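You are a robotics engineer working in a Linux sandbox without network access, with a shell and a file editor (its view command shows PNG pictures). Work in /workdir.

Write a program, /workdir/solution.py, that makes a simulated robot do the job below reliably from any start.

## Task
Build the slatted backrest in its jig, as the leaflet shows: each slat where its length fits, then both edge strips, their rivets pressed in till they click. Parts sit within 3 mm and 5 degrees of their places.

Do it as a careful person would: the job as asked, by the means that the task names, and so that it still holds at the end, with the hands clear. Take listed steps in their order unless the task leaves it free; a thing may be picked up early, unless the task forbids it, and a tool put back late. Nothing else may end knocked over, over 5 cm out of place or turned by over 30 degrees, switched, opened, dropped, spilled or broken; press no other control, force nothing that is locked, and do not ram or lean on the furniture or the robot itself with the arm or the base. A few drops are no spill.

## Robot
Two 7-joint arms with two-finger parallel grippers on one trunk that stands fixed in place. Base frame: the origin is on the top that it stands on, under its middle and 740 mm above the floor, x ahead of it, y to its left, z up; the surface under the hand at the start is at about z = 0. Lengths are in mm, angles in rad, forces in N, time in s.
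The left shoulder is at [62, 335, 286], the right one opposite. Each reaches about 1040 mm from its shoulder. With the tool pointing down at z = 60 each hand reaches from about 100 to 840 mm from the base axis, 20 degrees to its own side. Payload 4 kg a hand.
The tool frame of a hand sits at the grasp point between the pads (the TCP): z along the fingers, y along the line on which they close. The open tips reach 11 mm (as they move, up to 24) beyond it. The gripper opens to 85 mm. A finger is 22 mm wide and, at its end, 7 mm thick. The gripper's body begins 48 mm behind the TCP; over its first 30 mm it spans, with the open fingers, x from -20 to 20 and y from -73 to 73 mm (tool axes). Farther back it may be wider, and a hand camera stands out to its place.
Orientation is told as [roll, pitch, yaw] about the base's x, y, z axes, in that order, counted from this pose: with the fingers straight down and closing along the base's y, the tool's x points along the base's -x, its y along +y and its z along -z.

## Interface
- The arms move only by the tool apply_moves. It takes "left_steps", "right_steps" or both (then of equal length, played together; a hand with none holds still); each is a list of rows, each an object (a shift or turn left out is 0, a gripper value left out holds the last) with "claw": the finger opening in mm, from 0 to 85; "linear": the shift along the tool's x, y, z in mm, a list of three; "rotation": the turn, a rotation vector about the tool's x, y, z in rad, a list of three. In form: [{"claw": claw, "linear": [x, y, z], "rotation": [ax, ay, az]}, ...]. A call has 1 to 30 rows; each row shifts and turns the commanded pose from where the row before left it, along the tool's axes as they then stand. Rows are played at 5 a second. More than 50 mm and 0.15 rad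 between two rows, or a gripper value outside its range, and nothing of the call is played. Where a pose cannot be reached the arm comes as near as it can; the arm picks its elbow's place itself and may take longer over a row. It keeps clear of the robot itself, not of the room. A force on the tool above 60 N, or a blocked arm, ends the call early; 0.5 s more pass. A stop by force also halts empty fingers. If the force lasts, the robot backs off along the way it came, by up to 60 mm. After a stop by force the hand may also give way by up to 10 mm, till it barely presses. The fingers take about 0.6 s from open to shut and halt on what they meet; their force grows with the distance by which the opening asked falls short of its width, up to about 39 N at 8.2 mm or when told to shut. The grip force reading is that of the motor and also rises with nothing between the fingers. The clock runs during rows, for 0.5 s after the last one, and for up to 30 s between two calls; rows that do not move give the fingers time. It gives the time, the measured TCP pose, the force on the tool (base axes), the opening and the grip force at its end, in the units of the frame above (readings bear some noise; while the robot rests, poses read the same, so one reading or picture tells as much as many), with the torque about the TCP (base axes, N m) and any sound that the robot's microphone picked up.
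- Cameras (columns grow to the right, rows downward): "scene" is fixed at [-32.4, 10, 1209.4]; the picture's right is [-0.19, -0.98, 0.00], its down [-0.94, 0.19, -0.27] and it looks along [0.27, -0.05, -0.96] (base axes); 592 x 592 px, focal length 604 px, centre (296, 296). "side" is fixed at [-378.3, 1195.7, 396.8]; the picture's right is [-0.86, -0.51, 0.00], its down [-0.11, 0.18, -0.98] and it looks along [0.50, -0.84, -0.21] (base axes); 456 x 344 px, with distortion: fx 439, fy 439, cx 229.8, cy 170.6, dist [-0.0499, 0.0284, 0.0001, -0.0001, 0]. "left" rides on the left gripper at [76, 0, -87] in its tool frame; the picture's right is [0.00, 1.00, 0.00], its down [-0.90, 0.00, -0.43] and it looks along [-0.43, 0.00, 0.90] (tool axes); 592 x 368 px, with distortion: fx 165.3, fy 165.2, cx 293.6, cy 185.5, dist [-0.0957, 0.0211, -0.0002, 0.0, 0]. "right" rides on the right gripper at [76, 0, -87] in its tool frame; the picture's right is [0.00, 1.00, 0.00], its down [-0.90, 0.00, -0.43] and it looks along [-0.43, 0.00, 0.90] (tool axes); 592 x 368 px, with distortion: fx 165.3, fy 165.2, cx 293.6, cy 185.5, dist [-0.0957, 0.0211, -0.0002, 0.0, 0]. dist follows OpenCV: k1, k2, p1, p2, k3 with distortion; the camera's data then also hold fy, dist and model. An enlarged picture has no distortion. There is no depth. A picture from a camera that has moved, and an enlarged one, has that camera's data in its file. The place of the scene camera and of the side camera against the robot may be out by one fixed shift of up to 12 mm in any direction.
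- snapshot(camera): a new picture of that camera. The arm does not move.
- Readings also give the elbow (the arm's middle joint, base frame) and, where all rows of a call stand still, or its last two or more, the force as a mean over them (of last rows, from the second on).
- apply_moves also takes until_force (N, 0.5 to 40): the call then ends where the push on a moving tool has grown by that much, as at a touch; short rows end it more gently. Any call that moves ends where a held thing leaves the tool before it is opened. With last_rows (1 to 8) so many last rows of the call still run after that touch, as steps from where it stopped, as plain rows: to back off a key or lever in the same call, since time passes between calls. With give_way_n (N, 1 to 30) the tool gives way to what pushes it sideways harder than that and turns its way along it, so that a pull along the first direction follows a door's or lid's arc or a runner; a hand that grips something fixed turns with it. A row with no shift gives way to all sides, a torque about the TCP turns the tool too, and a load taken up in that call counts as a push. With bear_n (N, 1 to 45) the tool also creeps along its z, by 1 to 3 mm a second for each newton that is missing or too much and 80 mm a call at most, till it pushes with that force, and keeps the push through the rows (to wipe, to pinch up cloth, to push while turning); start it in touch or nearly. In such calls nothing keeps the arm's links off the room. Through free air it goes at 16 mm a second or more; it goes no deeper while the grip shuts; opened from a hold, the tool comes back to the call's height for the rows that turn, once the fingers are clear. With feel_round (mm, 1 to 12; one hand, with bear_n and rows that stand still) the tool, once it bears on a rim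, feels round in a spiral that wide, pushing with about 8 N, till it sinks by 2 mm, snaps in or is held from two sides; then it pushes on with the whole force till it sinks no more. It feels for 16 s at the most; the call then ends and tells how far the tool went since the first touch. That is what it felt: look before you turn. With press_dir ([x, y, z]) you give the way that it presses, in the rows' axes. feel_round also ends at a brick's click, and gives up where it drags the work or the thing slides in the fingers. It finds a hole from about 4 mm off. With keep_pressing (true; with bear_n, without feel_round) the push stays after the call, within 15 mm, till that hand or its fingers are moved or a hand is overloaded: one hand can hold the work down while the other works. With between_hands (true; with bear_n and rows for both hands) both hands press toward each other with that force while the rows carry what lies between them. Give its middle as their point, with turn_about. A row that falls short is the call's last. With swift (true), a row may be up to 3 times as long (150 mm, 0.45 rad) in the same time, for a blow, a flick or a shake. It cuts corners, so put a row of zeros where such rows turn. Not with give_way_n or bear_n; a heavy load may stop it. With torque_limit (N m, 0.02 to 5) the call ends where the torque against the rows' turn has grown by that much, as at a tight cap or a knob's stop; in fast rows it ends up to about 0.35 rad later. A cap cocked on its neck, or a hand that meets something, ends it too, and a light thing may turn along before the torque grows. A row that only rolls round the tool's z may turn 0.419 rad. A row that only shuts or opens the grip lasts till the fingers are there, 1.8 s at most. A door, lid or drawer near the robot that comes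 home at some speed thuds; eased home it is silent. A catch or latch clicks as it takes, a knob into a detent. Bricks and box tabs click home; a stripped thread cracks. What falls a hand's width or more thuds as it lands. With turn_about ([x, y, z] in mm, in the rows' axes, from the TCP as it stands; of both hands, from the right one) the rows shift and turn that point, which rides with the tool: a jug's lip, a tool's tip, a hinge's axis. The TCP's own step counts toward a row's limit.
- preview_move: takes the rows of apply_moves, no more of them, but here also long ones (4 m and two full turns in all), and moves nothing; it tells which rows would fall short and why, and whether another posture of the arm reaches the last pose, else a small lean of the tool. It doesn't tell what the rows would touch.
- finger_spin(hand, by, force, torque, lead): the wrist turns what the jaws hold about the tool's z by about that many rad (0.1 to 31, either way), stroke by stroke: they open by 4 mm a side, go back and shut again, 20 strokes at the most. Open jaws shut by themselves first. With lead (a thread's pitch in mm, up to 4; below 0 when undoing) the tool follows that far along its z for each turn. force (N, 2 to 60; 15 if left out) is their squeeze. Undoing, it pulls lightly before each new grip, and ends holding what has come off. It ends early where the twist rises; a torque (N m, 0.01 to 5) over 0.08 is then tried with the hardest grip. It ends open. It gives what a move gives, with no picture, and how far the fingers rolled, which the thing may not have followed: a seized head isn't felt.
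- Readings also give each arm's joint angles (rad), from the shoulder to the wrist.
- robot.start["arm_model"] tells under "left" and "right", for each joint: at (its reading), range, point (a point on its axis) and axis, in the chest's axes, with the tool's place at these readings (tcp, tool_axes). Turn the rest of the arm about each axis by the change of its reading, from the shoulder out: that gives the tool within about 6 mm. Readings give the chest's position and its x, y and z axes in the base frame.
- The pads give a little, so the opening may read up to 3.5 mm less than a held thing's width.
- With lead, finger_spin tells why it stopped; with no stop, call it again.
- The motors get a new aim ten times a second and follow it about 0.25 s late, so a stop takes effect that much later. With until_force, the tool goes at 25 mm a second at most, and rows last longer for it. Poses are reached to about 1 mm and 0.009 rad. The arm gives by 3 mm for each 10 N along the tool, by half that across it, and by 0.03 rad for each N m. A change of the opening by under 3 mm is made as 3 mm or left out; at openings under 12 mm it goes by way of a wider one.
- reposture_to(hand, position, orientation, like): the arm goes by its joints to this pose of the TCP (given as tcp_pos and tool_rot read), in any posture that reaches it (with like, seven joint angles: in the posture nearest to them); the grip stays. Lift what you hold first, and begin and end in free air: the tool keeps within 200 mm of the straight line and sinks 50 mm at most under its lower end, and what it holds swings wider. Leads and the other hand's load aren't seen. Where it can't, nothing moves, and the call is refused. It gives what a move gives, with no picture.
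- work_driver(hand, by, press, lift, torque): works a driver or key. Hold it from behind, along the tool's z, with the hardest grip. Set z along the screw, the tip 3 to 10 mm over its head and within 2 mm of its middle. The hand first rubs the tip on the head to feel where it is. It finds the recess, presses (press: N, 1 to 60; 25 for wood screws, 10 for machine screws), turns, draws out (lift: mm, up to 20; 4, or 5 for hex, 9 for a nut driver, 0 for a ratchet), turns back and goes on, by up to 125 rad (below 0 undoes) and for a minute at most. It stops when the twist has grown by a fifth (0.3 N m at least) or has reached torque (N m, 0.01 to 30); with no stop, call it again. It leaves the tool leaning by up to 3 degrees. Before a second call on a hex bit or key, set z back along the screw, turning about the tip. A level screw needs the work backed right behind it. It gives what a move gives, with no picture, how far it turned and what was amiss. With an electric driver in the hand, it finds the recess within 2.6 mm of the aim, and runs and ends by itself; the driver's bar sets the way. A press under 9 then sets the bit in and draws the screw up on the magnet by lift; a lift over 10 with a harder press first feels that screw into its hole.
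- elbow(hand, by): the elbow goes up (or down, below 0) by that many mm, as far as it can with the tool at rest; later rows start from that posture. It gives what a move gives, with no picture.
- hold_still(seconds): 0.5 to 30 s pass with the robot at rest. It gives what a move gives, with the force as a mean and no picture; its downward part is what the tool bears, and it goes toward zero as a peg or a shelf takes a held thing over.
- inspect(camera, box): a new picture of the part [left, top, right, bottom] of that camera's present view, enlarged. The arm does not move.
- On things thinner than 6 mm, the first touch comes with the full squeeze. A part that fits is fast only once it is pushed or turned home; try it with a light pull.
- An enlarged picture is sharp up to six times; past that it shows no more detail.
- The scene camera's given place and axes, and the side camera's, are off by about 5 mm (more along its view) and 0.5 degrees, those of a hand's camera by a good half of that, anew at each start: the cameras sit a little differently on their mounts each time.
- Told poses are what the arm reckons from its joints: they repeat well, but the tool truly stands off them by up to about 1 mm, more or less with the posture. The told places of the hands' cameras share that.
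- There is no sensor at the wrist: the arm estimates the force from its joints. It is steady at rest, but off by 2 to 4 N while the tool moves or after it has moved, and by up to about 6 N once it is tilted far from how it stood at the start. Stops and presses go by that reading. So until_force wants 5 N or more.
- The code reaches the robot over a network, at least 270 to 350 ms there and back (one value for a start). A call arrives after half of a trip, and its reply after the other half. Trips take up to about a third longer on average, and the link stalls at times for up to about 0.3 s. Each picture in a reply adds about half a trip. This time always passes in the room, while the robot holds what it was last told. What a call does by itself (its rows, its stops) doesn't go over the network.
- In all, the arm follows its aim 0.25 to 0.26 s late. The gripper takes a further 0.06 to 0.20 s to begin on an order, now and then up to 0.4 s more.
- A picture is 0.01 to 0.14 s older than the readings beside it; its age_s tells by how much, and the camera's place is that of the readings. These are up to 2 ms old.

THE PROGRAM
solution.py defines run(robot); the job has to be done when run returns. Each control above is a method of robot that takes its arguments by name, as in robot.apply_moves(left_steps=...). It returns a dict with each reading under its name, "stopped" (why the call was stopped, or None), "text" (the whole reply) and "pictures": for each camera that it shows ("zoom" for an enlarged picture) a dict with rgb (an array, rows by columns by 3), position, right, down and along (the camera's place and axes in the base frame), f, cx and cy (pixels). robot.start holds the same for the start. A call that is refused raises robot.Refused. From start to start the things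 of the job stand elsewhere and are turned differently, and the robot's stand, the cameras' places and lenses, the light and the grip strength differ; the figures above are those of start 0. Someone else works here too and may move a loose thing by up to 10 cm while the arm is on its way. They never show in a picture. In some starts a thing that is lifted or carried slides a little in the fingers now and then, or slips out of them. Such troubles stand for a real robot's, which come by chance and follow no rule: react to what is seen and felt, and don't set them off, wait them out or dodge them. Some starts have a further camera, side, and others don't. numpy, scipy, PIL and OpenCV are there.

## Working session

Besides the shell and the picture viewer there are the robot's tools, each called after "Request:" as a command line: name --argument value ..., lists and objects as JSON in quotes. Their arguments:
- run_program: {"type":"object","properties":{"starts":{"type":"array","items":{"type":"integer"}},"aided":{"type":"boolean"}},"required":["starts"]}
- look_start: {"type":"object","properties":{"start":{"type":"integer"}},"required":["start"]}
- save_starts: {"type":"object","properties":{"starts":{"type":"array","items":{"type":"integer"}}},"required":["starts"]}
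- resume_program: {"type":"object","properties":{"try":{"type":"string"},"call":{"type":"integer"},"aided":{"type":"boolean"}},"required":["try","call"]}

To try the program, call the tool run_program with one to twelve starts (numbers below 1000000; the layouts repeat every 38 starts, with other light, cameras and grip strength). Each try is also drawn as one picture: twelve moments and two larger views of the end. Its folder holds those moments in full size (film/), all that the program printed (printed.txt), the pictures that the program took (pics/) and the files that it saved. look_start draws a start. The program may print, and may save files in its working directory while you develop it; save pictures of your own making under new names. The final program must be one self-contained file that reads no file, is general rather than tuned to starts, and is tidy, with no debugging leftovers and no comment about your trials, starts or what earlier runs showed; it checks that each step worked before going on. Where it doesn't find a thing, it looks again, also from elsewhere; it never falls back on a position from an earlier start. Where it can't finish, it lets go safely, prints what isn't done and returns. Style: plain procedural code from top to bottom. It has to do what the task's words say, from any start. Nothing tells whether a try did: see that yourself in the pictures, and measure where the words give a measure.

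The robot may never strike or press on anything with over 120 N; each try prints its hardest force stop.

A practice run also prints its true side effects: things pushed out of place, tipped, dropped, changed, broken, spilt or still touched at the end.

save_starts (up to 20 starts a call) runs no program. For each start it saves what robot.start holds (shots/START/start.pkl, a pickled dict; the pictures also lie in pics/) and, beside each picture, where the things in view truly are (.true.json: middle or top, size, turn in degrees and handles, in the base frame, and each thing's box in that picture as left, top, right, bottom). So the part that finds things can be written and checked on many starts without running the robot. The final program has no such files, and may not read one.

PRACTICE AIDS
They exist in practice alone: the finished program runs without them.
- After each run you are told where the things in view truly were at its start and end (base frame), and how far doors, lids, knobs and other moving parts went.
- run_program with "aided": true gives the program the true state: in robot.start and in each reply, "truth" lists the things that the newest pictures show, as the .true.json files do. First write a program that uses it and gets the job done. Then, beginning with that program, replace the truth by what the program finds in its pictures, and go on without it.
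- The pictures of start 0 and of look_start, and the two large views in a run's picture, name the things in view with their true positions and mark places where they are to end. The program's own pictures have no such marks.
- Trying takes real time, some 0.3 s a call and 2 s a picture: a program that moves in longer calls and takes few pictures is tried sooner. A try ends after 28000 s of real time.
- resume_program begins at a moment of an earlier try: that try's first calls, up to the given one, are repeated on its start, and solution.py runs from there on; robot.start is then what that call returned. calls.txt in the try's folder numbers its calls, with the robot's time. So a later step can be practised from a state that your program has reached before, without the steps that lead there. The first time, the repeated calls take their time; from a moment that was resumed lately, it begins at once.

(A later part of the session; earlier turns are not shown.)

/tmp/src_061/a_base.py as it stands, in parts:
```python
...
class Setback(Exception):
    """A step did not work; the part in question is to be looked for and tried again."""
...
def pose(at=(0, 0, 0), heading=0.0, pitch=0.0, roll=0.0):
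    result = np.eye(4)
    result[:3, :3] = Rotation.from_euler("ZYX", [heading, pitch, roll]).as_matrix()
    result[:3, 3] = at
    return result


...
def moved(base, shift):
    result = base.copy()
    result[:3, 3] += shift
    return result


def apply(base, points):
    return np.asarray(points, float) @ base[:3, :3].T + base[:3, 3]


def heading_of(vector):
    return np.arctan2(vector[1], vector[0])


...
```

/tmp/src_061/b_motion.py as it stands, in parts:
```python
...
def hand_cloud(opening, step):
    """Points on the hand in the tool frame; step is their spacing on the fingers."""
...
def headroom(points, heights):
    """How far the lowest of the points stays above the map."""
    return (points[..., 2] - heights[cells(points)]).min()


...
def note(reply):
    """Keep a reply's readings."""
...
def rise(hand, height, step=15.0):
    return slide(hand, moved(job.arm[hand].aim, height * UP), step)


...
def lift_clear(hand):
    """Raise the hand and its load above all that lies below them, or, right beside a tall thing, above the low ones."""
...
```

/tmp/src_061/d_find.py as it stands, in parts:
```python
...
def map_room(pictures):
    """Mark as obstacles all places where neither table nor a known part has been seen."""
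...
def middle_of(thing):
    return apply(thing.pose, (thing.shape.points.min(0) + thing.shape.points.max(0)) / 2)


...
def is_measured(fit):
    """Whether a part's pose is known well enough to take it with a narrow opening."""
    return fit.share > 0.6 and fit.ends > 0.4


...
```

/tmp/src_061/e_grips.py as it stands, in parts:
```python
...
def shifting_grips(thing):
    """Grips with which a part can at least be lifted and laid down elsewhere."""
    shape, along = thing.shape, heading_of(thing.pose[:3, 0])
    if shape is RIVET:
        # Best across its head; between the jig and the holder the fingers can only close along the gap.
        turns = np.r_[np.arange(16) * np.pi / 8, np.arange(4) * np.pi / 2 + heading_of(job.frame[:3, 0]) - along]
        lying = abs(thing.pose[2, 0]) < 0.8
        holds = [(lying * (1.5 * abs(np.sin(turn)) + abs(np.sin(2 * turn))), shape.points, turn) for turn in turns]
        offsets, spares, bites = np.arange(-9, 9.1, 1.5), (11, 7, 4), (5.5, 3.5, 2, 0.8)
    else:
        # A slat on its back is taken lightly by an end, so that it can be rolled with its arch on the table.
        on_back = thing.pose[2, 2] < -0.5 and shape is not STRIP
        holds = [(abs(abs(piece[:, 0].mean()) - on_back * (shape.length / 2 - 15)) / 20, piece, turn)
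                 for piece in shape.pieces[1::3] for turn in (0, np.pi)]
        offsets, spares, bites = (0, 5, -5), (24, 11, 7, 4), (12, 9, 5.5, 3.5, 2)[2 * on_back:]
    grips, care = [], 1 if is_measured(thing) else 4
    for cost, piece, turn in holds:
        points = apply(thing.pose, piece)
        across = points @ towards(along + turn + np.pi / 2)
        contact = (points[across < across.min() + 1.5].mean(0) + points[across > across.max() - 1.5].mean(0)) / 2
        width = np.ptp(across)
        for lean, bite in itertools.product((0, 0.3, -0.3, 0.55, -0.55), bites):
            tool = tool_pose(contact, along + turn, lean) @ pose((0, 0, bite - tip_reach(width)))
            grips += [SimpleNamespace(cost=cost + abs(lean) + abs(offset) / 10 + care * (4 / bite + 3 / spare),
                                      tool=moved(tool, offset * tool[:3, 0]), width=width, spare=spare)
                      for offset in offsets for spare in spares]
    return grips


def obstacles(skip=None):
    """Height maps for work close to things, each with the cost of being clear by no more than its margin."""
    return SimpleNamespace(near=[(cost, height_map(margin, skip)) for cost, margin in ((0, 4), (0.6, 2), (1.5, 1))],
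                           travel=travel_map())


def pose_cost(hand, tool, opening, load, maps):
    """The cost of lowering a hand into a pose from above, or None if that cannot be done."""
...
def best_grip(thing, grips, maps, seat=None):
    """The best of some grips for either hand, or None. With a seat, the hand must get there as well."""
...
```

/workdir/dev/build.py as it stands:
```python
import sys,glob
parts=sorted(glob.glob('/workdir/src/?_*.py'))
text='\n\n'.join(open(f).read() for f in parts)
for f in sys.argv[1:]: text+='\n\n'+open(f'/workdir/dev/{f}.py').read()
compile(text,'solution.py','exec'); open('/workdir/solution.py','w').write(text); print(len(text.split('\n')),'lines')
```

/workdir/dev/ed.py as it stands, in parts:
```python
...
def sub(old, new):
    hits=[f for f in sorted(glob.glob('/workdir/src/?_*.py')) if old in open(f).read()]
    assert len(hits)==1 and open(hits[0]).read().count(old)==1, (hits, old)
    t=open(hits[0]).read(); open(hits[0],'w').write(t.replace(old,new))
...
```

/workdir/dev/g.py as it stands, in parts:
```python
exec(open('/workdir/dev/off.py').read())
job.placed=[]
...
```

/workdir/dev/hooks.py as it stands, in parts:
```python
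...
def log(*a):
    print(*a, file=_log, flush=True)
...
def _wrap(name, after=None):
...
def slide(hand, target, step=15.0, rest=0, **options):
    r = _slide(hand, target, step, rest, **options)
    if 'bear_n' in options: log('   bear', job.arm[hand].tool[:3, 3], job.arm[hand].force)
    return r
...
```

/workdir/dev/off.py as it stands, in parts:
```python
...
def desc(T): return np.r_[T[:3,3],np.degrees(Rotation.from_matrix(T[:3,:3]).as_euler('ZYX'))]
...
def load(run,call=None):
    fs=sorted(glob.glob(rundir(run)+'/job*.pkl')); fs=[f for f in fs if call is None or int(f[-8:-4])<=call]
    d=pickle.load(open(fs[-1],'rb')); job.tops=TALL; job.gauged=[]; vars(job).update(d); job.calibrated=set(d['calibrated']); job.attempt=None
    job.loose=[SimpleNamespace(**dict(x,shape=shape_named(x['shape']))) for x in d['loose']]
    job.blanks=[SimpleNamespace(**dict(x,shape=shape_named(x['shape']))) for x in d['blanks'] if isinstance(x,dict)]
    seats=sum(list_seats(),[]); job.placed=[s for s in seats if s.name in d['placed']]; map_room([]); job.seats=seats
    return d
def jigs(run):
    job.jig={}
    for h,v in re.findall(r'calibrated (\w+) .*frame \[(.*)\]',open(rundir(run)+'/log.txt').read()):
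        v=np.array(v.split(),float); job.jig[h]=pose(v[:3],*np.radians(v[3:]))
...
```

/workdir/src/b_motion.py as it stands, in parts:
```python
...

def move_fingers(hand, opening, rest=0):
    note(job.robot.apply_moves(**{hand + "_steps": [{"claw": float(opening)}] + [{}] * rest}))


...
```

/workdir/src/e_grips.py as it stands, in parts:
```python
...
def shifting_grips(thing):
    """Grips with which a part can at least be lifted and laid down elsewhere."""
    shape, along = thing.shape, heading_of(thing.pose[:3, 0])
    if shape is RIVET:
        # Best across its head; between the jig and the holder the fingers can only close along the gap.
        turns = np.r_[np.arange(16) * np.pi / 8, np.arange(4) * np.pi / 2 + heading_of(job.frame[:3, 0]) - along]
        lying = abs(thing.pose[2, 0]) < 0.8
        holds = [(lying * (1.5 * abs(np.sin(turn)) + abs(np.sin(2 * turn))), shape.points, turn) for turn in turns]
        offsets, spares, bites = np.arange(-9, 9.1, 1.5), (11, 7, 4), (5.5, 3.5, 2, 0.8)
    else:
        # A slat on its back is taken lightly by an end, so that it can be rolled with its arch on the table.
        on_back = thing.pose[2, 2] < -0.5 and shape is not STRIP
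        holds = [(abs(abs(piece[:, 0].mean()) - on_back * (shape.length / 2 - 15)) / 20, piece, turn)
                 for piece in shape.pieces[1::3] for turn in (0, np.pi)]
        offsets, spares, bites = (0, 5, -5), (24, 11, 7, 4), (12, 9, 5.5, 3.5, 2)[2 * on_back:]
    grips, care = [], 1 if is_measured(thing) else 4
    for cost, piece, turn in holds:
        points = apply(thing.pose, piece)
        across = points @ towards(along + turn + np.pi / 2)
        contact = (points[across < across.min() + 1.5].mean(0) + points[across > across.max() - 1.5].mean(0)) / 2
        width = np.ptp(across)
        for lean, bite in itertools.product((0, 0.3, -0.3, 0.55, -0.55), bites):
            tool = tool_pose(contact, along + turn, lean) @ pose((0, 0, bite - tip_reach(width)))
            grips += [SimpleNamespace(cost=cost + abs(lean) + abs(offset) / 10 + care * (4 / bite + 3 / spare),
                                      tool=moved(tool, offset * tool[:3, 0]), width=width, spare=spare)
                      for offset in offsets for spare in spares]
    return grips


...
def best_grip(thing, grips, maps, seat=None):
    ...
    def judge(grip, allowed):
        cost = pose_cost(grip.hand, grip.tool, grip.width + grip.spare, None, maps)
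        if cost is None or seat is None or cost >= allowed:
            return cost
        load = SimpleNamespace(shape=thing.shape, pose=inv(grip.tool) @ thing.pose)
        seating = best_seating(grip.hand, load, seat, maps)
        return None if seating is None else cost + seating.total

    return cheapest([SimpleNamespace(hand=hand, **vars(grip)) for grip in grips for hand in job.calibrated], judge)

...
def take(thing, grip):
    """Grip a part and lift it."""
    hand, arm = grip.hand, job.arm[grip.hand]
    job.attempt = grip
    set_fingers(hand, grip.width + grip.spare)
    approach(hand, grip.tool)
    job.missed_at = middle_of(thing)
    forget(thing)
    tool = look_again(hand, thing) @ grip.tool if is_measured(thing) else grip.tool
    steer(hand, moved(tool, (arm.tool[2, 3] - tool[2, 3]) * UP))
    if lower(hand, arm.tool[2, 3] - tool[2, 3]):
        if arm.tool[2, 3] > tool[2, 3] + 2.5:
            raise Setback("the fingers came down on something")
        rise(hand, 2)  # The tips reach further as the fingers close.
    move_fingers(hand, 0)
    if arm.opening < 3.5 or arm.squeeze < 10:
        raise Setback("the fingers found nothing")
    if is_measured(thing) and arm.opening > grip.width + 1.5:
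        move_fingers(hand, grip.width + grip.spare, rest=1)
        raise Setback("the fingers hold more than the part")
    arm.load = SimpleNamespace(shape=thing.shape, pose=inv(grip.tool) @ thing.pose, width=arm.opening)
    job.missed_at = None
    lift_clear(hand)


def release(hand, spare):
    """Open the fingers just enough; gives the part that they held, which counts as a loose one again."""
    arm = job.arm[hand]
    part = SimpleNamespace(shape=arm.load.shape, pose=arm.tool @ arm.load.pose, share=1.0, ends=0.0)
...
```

View /workdir/view/b.png

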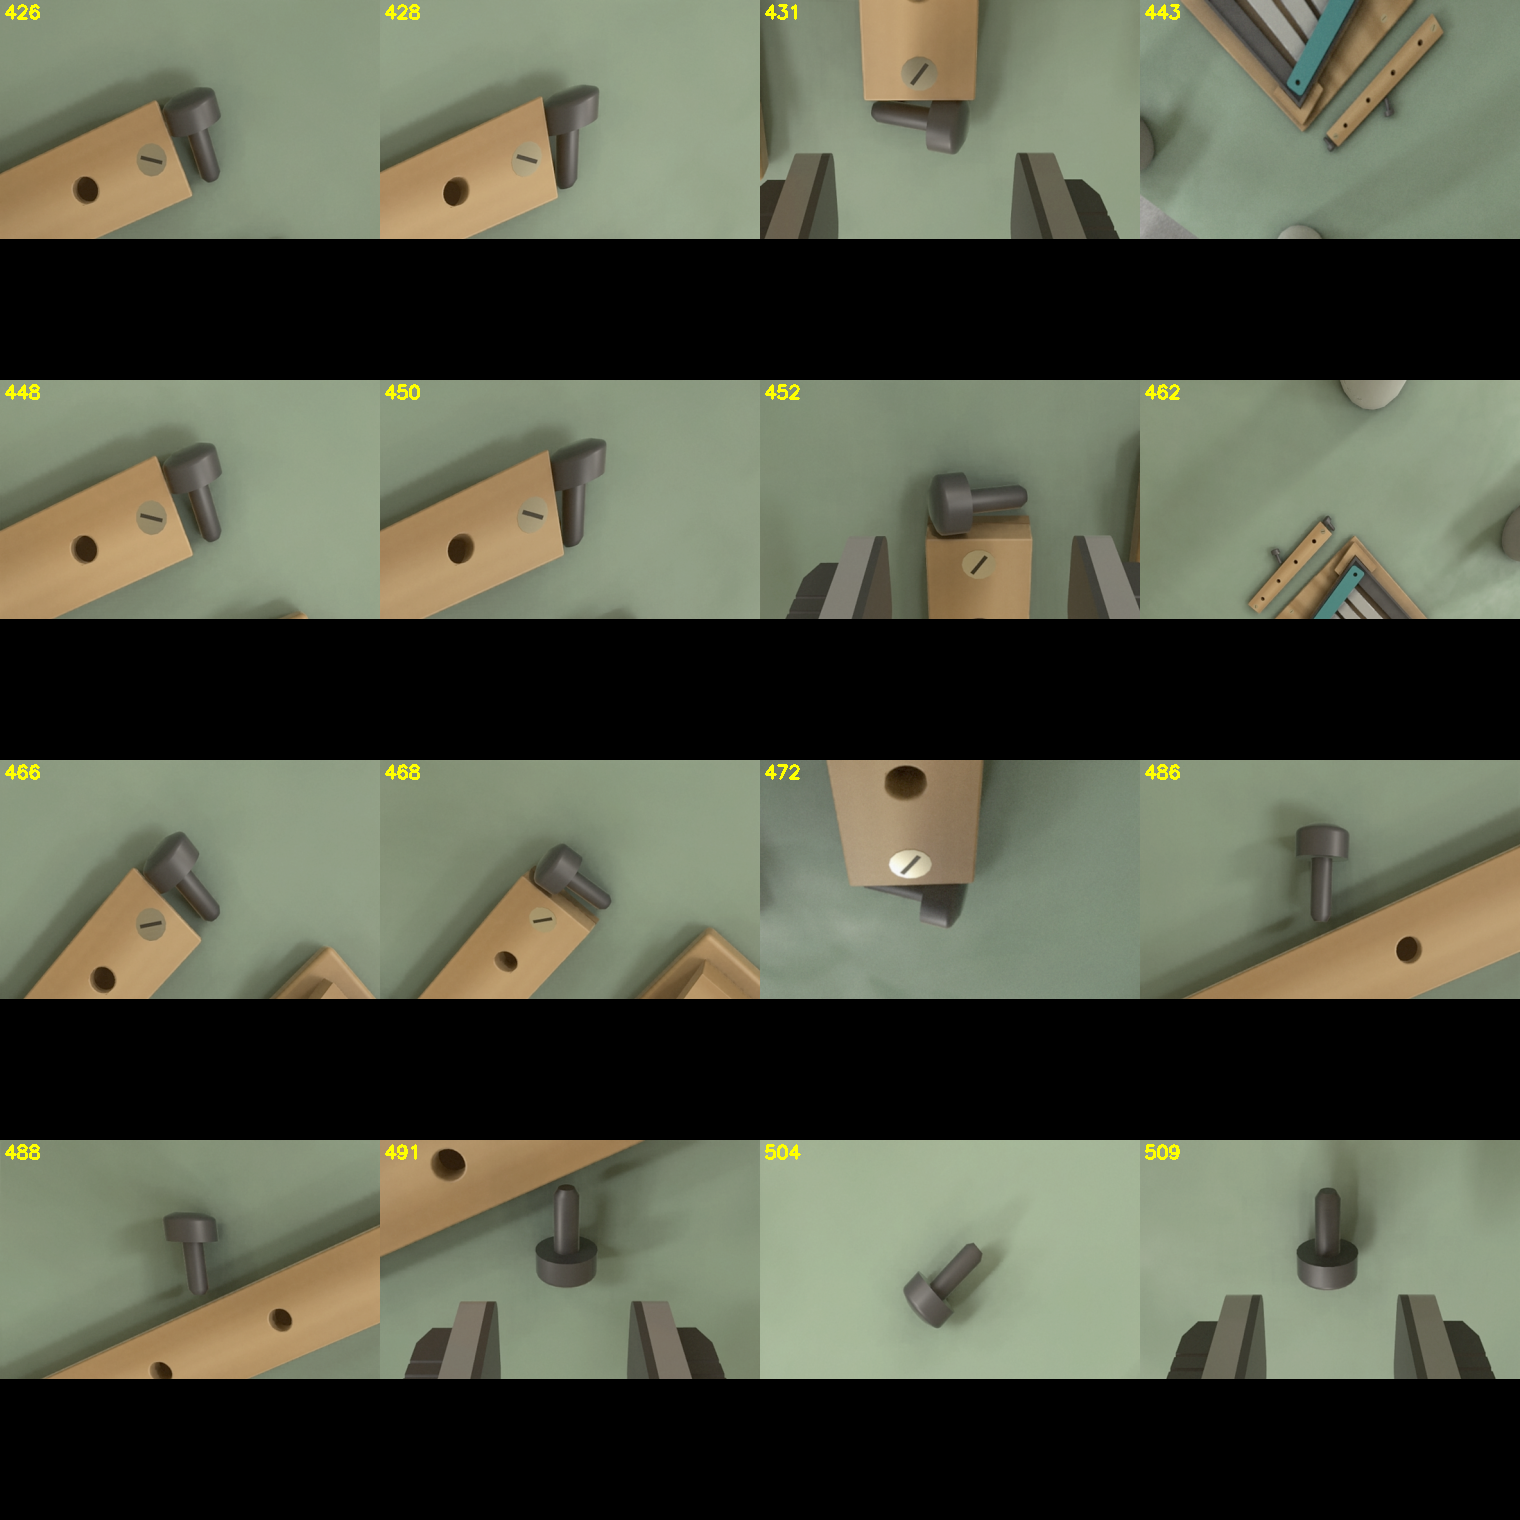

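```bash
cd /workdir; cat > solution.py <<'E'
def run(robot):
    print(robot.start["text"][:1400])
E
cat > /tmp/t2.py <<'E'
import sys
exec(open('/workdir/dev/off.py').read())
import inspect
src=open('/workdir/src/e_grips.py').read()
load('063_start253',636); jigs('063_start253')
job.setbacks=[]
def variant(leans):
    exec(src.replace('(0, 0.3, -0.3, 0.55, -0.55), bites',leans+', bites'),globals())
rng=np.random.default_rng(1)
cases=[((102.,-261.6),-47.)]+[((60+r*np.cos(a),-330+r*np.sin(a)),rng.uniform(-180,180)) for r in (68,78,90,110) for a in np.radians((-75,-40,0,40,75))]
for leans in ('(0, 0.3, -0.3, 0.55, -0.55)','(0, 0.3, -0.3, 0.55, -0.55, 0.8, -0.8)'):
    variant(leans); print(leans)
    for at,hd in cases:
        thing=SimpleNamespace(shape=RIVET,pose=pose((*at,7.9),np.radians(hd),-0.04),share=1,ends=1)
        job.loose=[thing]; map_room([]); maps=obstacles(thing)
        g=best_grip(thing,shifting_grips(thing),maps)
        print('  ',np.round(at),round(hd),None if g is None else (g.hand,round(g.total,1),desc(g.tool).round(),round(g.width,1),g.spare),flush=True)
E
python /tmp/t2.py
```

```text
(0, 0.3, -0.3, 0.55, -0.55)
   [ 102. -262.] -47 None
   [  78. -396.] 4 None
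   [ 112. -374.] 162 None
   [ 128. -330.] -128 None
   [ 112. -286.] 162 None
   [  78. -264.] -68 None
   [  80. -405.] -28 ('right', np.float64(7.8), array([  94., -422.,   27.,  -50.,   32.,  180.]), np.float64(17.2), 11)
   [ 120. -380.] 118 None
   [ 138. -330.] -33 ('right', np.float64(4.1), array([ 156., -332.,   26.,   -0.,   32.,  180.]), np.float64(19.6), 11)
   [ 120. -280.] 18 ('right', np.float64(3.8), array([ 132., -270.,   27.,   40.,   32.,  180.]), np.float64(17.2), 11)
   [  80. -255.] -170 None
   [  83. -417.] 91 ('right', np.float64(4.5), array([  86., -421.,   27.,  -66.,   32.,  180.]), np.float64(17.2), 11)
   [ 129. -388.] 14 ('right', np.float64(3.8), array([ 145., -390.,   27.,   -9.,   32.,  180.]), np.float64(17.2), 11)
   [ 150. -330.] -61 ('right', np.float64(3.9), array([ 163., -331.,   26.,   29.,   32.,  180.]), np.float64(24.4), 11)
   [ 129. -272.] 104 ('right', np.float64(3.9), array([ 138., -263.,   26.,   14.,   32.,  180.]), np.float64(24.4), 11)
   [  83. -243.] -71 ('right', np.float64(8.4), array([  89., -239.,   27.,   64.,   32.,  180.]), np.float64(22.1), 11)
   [  88. -436.] -17 ('right', np.float64(3.6), array([  99., -444.,   27.,  -39.,   32.,  180.]), np.float64(17.2), 11)
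   [ 144. -401.] -132 ('right', np.float64(3.6), array([ 145., -411.,   26.,  -42.,   32.,  180.]), np.float64(24.4), 11)
   [ 170. -330.] -35 ('right', np.float64(2.3), array([ 174., -333.,   26.,  -35.,   32.,  180.]), np.float64(14.9), 11)
   [ 144. -259.] -107 ('right', np.float64(2.3), array([ 146., -253.,   26.,   73.,   32.,  180.]), np.float64(14.9), 11)
   [  88. -224.] -86 ('right', np.float64(3.6), array([  89., -225.,   27.,   72.,   32.,  180.]), np.float64(17.2), 11)
(0, 0.3, -0.3, 0.55, -0.55, 0.8, -0.8)
   [ 102. -262.] -47 ('left', np.float64(3.8), array([ 114., -260.,   25., -137.,  -46.,  180.]), np.float64(24.4), 11)
   [  78. -396.] 4 None
   [ 112. -374.] 162 None
   [ 128. -330.] -128 None
   [ 112. -286.] 162 None
   [  78. -264.] -68 None
   [  80. -405.] -28 ('right', np.float64(3.2), array([  90., -411.,   26.,  -28.,   46.,  180.]), np.float64(14.9), 4)
   [ 120. -380.] 118 ('right', np.float64(4.5), array([ 126., -385.,   25.,  -40.,   46.,  180.]), np.float64(17.2), 11)
   [ 138. -330.] -33 ('right', np.float64(3.7), array([ 154., -333.,   26.,  -10.,   46.,  180.]), np.float64(17.2), 11)
   [ 120. -280.] 18 ('left', np.float64(3.5), array([ 132., -276.,   26., -162.,  -46.,  180.]), np.float64(14.9), 7)
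   [  80. -255.] -170 ('right', np.float64(4.3), array([  76., -247.,   24.,   77.,   46.,  180.]), np.float64(24.1), 11)
   [  83. -417.] 91 ('right', np.float64(4.3), array([  88., -416.,   24.,  -44.,   46.,  180.]), np.float64(22.1), 11)
   [ 129. -388.] 14 ('right', np.float64(2.4), array([ 137., -386.,   25.,   14.,   46.,  180.]), np.float64(14.9), 11)
   [ 150. -330.] -61 ('right', np.float64(2.5), array([ 154., -338.,   25.,  -61.,   46.,  180.]), np.float64(14.9), 11)
   [ 129. -272.] 104 ('right', np.float64(3.2), array([ 129., -261.,   25.,   90.,   46.,  180.]), np.float64(15.9), 11)
   [  83. -243.] -71 ('right', np.float64(4.3), array([  88., -242.,   24.,   64.,   46.,  180.]), np.float64(22.1), 11)
   [  88. -436.] -17 ('right', np.float64(2.4), array([  97., -439.,   25.,  -17.,   46.,  180.]), np.float64(14.9), 11)
   [ 144. -401.] -132 ('right', np.float64(2.7), array([ 151., -393.,   25.,   48.,   46.,  180.]), np.float64(14.9), 11)
   [ 170. -330.] -35 ('right', np.float64(2.3), array([ 174., -333.,   26.,  -35.,   32.,  180.]), np.float64(14.9), 11)
   [ 144. -259.] -107 ('right', np.float64(2.3), array([ 146., -253.,   26.,   73.,   32.,  180.]), np.float64(14.9), 11)
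   [  88. -224.] -86 ('right', np.float64(3.6), array([  89., -225.,   27.,   72.,   32.,  180.]), np.float64(17.2), 11)
```

Request:
resume_program --try "062_start256" --call 479

```text
start 256: the program ran to its end; ended at 844 s after 0 calls; force stops 1, the hardest at 78 N; side effects: none; picture: runs/066_start256/film.png
truly, at the start (base frame, mm): back slat middle [265.0, 218.0, 14.0], turned 0.0 degrees; back slat middle [340.0, 260.0, 14.0], turned -2.0 degrees; back slat middle [303.0, 336.0, 14.0], turned 5.0 degrees; back slat middle [247.0, 384.0, 14.0], turned 1.0 degrees; back slat middle [372.0, -316.0, 14.0], turned -3.0 degrees; back slat middle [395.0, -528.0, 14.0], turned -165.0 degrees; back slat middle [289.0, -386.0, 14.0], turned 172.0 degrees; edge strip middle [346.0, 457.0, 4.0], turned -89.0 degrees; edge strip middle [435.0, -442.0, 4.0], turned -90.0 degrees; push rivet middle [186.0, -222.0, 8.0], turned 100.0 degrees; push rivet middle [229.0, -240.0, 6.0], turned 116.0 degrees; push rivet middle [324.0, -268.0, 8.0], turned -43.0 degrees; push rivet middle [515.0, -221.0, 8.0], turned 31.0 degrees; leaflet middle [661.0, -108.0, 133.0], turned -91.0 degrees; backrest frame middle [361.0, -15.0, 19.0], turned -90.0 degrees
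truly, at the end (base frame, mm): back slat middle [362.0, -15.0, 30.0], turned 90.0 degrees; back slat middle [278.0, -14.0, 30.0], turned -90.0 degrees; back slat middle [418.0, -15.0, 30.0], turned 90.0 degrees; back slat middle [334.0, -15.0, 30.0], turned 90.0 degrees; back slat middle [446.0, -14.0, 30.0], turned -90.0 degrees; back slat middle [306.0, -14.0, 30.0], turned -90.0 degrees; back slat middle [390.0, -14.0, 30.0], turned 90.0 degrees; edge strip middle [362.0, 111.0, 28.0], turned -100.0 degrees; edge strip middle [362.0, -140.0, 28.0], turned -80.0 degrees; push rivet middle [429.0, 238.0, 8.0], turned -110.0 degrees; push rivet middle [229.0, -240.0, 6.0], turned 116.0 degrees; push rivet middle [324.0, -268.0, 8.0], turned -44.0 degrees; push rivet middle [473.0, -121.0, 30.0], turned 51.0 degrees; backrest frame middle [362.0, -14.0, 19.0], turned -90.0 degrees; arm pad middle [326.0, 520.0, 14.0], turned -90.0 degrees; cross screwdriver middle [500.0, 628.0, 101.0], turned -90.0 degrees
time_s: 843.4
left_tcp_pos: [324.9, 330.3, 340.0]
left_tool_rot: [0.004, 0.002, 3.138]
left_contact_force: [2.7, 1.2, -0.7]
left_wrist_torque: [-0.25, 0.21, 0.05]
left_gripper_width: 36.1
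left_grasp_force: 0.0
left_joint angles: [0.007, -0.108, 0.014, 1.854, -0.002, 1.395, 0.012]
left_elbow: [15.1, 336.0, 703.9]
right_tcp_pos: [232.9, -239.8, 26.9]
right_tool_rot: [0.001, -0.541, 3.124]
right_contact_force: [1.8, -2.4, 1.2]
right_wrist_torque: [0.95, 0.12, -0.19]
right_gripper_width: 25.5
right_grasp_force: 47.8
right_joint angles: [0.25, 0.728, -0.007, 2.21, -0.197, 0.738, -0.091]
right_elbow: [332.9, -265.9, 600.1]
right joints allow a turn about the tool's z of: [4.363, -4.887]
chest position: [0.1, -0.2, 285.7]
chest axes: [[1.0, 0.0, 0.0], [0.0, 1.0, 0.0], [0.0, 0.0, 1.0]]
stops so far: 1, the hardest at 78 N
stopped in row 3 (right hand): the force on the tool passed its limit at 78 N (the readings are from after the stop); the commanded pose is now the measured one
```

```bash
cd /workdir; cat dev/ed.py | head -30; python - <<'E'
exec(open('/workdir/dev/ed.py').read())
sub('''        offsets, spares, bites = np.arange(-9, 9.1, 1.5), (11, 7, 4), (5.5, 3.5, 2, 0.8)
''','''        offsets, spares, bites = np.arange(-9, 9.1, 1.5), (11, 7, 4), (5.5, 3.5, 2, 0.8)
        leans += [0.8, -0.8]  # Right beside a tall thing the hand has to lean far away from it.
''')
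sub('''    shape, along = thing.shape, heading_of(thing.pose[:3, 0])
    if shape is RIVET:
        # Best across''','''    shape, along, leans = thing.shape, heading_of(thing.pose[:3, 0]), [0, 0.3, -0.3, 0.55, -0.55]
    if shape is RIVET:
        # Best across''')
sub('itertools.product((0, 0.3, -0.3, 0.55, -0.55), bites)','itertools.product(leans, bites)')
sub('''        cost = pose_cost(grip.hand, grip.tool, grip.width + grip.spare, None, maps)
        if cost is None or seat is None or cost >= allowed:
            return cost
''','''        cost = pose_cost(grip.hand, grip.tool, grip.width + grip.spare, None, maps)
        if cost is None:
            return None
        if headroom(apply(grip.tool, hand_cloud(round(grip.width), 2)), maps.near[-1][1]) < 0:
            cost += 3  # The fingers may close on something else as well.
        if seat is None or cost >= allowed:
            return cost
''')
sub('''    if is_measured(thing) and arm.opening > grip.width + 1.5:
        move_fingers(hand, grip.width + grip.spare, rest=1)
        raise Setback("the fingers hold more than the part")
    arm.load = SimpleNamespace(shape=thing.shape, pose=inv(grip.tool) @ thing.pose, width=arm.opening)
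    job.missed_at = None
    lift_clear(hand)
''','''    arm.load = SimpleNamespace(shape=thing.shape, pose=inv(grip.tool) @ thing.pose, width=arm.opening)
    job.missed_at = None
    if (is_measured(thing) and arm.opening > grip.width + 1.5) or is_held_down(hand):
        job.missed_at, arm.load = middle_of(thing), None
        move_fingers(hand, grip.width + grip.spare, rest=1)
        raise Setback("the fingers hold more than the part")
    lift_clear(hand)
''')
sub('''def move_fingers(hand, opening, rest=0):''','''def is_held_down(hand):
    """Lift the hand a little with a light pull. A first stop may only mean that the tips have left the table."""
    return all(slide(hand, moved(job.arm[hand].aim, 12 * UP), 3, until_force=15)["stopped"] for _ in range(2))


def move_fingers(hand, opening, rest=0):''')
E
cat >> dev/hooks.py <<'E'
_wrap('is_held_down', lambda r, t, h: r and log('   HELD DOWN', job.arm[h].tool[:3, 3], job.arm[h].opening))
E
python dev/build.py hooks; python - <<'E'
import json,glob,numpy as np
rows=[]
for s in range(38):
    T={}
    for f in glob.glob(f'/workdir/shots/{s}/pics/*.true.json'):
        for t in json.load(open(f))['things']:
            if 'rivet' in t['name'] and 'centre' in t: T[tuple(np.round(t['centre']))]=1
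    for c in T:
        d=min(np.hypot(c[0]-60,c[1]+330),np.hypot(c[0]-60,c[1]-330),np.hypot(c[0],c[1])-8)
        rows.append((round(d),s,[int(x) for x in c]))
print(len(rows),sorted(rows)[:14])
E
```

```text
import glob
def sub(old, new):
    hits=[f for f in sorted(glob.glob('/workdir/src/?_*.py')) if old in open(f).read()]
    assert len(hits)==1 and open(hits[0]).read().count(old)==1, (hits, old)
    t=open(hits[0]).read(); open(hits[0],'w').write(t.replace(old,new))
def redef(name, text):
    import re
    for f in sorted(glob.glob('/workdir/src/?_*.py')):
        t=open(f).read(); m=re.search(r'^def '+name+r'\(.*?(?=\n\n\n\S|\Z)',t,re.S|re.M)
        if m:
            new=t[:m.start()]+text.strip('\n')+t[m.end():]
            new=re.sub(r'\n{4,}','\n\n\n',new).rstrip('\n')+'\n'; open(f,'w').write(new); return
    raise KeyError(name)
2280 lines
150 [(80, 25, [108, -266, 8]), (99, 25, [159, -336, 8]), (103, 21, [141, -267, 8]), (105, 22, [86, -73, 8]), (106, 20, [144, -265, 8]), (114, 35, [85, -219, 8]), (115, 37, [134, -242, 8]), (123, 11, [182, -315, 8]), (126, 0, [161, -254, 8]), (126, 1, [185, -313, 8]), (126, 10, [118, -63, 8]), (127, 6, [186, -346, 8]), (127, 16, [93, -98, 8]), (130, 16, [171, -397, 8])]
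```

```bash
cd /workdir; cat > dev/_probe.py <<'E'
def run(robot):
    vars(job).update(robot=robot, arm={h: SimpleNamespace(load=None) for h in HANDS}, clicks=0, jolts=0)
    note(robot.start); arm = job.arm['right']; arm.aim = arm.tool
    arm.load = SimpleNamespace(shape=RIVET, pose=np.eye(4), width=arm.opening)
    print('before', arm.tool[:3, 3], arm.opening, arm.force)
    print('held down', is_held_down('right'), arm.tool[:3, 3], arm.force)
    arm.load = None
    move_fingers('right', 35.4, rest=1); rise('right', 40)
    print('after', arm.tool[:3, 3], arm.opening, arm.force)
E
python dev/build.py _probe
```

```text
2162 lines
```

Request:
resume_program --try "062_start256" --call 478

```text
start 256: the program ran to its end; ended at 848 s after 4 calls; force stops 0; side effects: none; picture: runs/067_start256/film.png
truly, at the start (base frame, mm): back slat middle [265.0, 218.0, 14.0], turned 0.0 degrees; back slat middle [340.0, 260.0, 14.0], turned -2.0 degrees; back slat middle [303.0, 336.0, 14.0], turned 5.0 degrees; back slat middle [247.0, 384.0, 14.0], turned 1.0 degrees; back slat middle [372.0, -316.0, 14.0], turned -3.0 degrees; back slat middle [395.0, -528.0, 14.0], turned -165.0 degrees; back slat middle [289.0, -386.0, 14.0], turned 172.0 degrees; edge strip middle [346.0, 457.0, 4.0], turned -89.0 degrees; edge strip middle [435.0, -442.0, 4.0], turned -90.0 degrees; push rivet middle [186.0, -222.0, 8.0], turned 100.0 degrees; push rivet middle [229.0, -240.0, 6.0], turned 116.0 degrees; push rivet middle [324.0, -268.0, 8.0], turned -43.0 degrees; push rivet middle [515.0, -221.0, 8.0], turned 31.0 degrees; leaflet middle [661.0, -108.0, 133.0], turned -91.0 degrees; backrest frame middle [361.0, -15.0, 19.0], turned -90.0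 degrees
truly, at the end (base frame, mm): back slat middle [362.0, -15.0, 30.0], turned 90.0 degrees; back slat middle [278.0, -14.0, 30.0], turned -90.0 degrees; back slat middle [418.0, -15.0, 30.0], turned 90.0 degrees; back slat middle [334.0, -15.0, 30.0], turned 90.0 degrees; back slat middle [446.0, -14.0, 30.0], turned -90.0 degrees; back slat middle [306.0, -14.0, 30.0], turned -90.0 degrees; back slat middle [390.0, -14.0, 30.0], turned 90.0 degrees; edge strip middle [362.0, 111.0, 28.0], turned -100.0 degrees; edge strip middle [362.0, -140.0, 28.0], turned -80.0 degrees; push rivet middle [429.0, 238.0, 8.0], turned -110.0 degrees; push rivet middle [229.0, -240.0, 6.0], turned 116.0 degrees; push rivet middle [324.0, -268.0, 8.0], turned -44.0 degrees; push rivet middle [473.0, -121.0, 30.0], turned 51.0 degrees; backrest frame middle [362.0, -14.0, 19.0], turned -90.0 degrees; arm pad middle [326.0, 520.0, 14.0], turned -90.0 degrees; cross screwdriver middle [500.0, 628.0, 101.0], turned -90.0 degrees
before [ 232.7 -239.8   26. ] 25.5 [ 1.  -1.   2.8]
held down True [ 232.7 -239.8   26.2] [ 1.8 -1.3 -1. ]
after [ 232.7 -239.9   66.1] 35.6 [-0.2  0.2  0. ]
```

```bash
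cd /workdir; python dev/build.py hooks
```

```text
2280 lines
```

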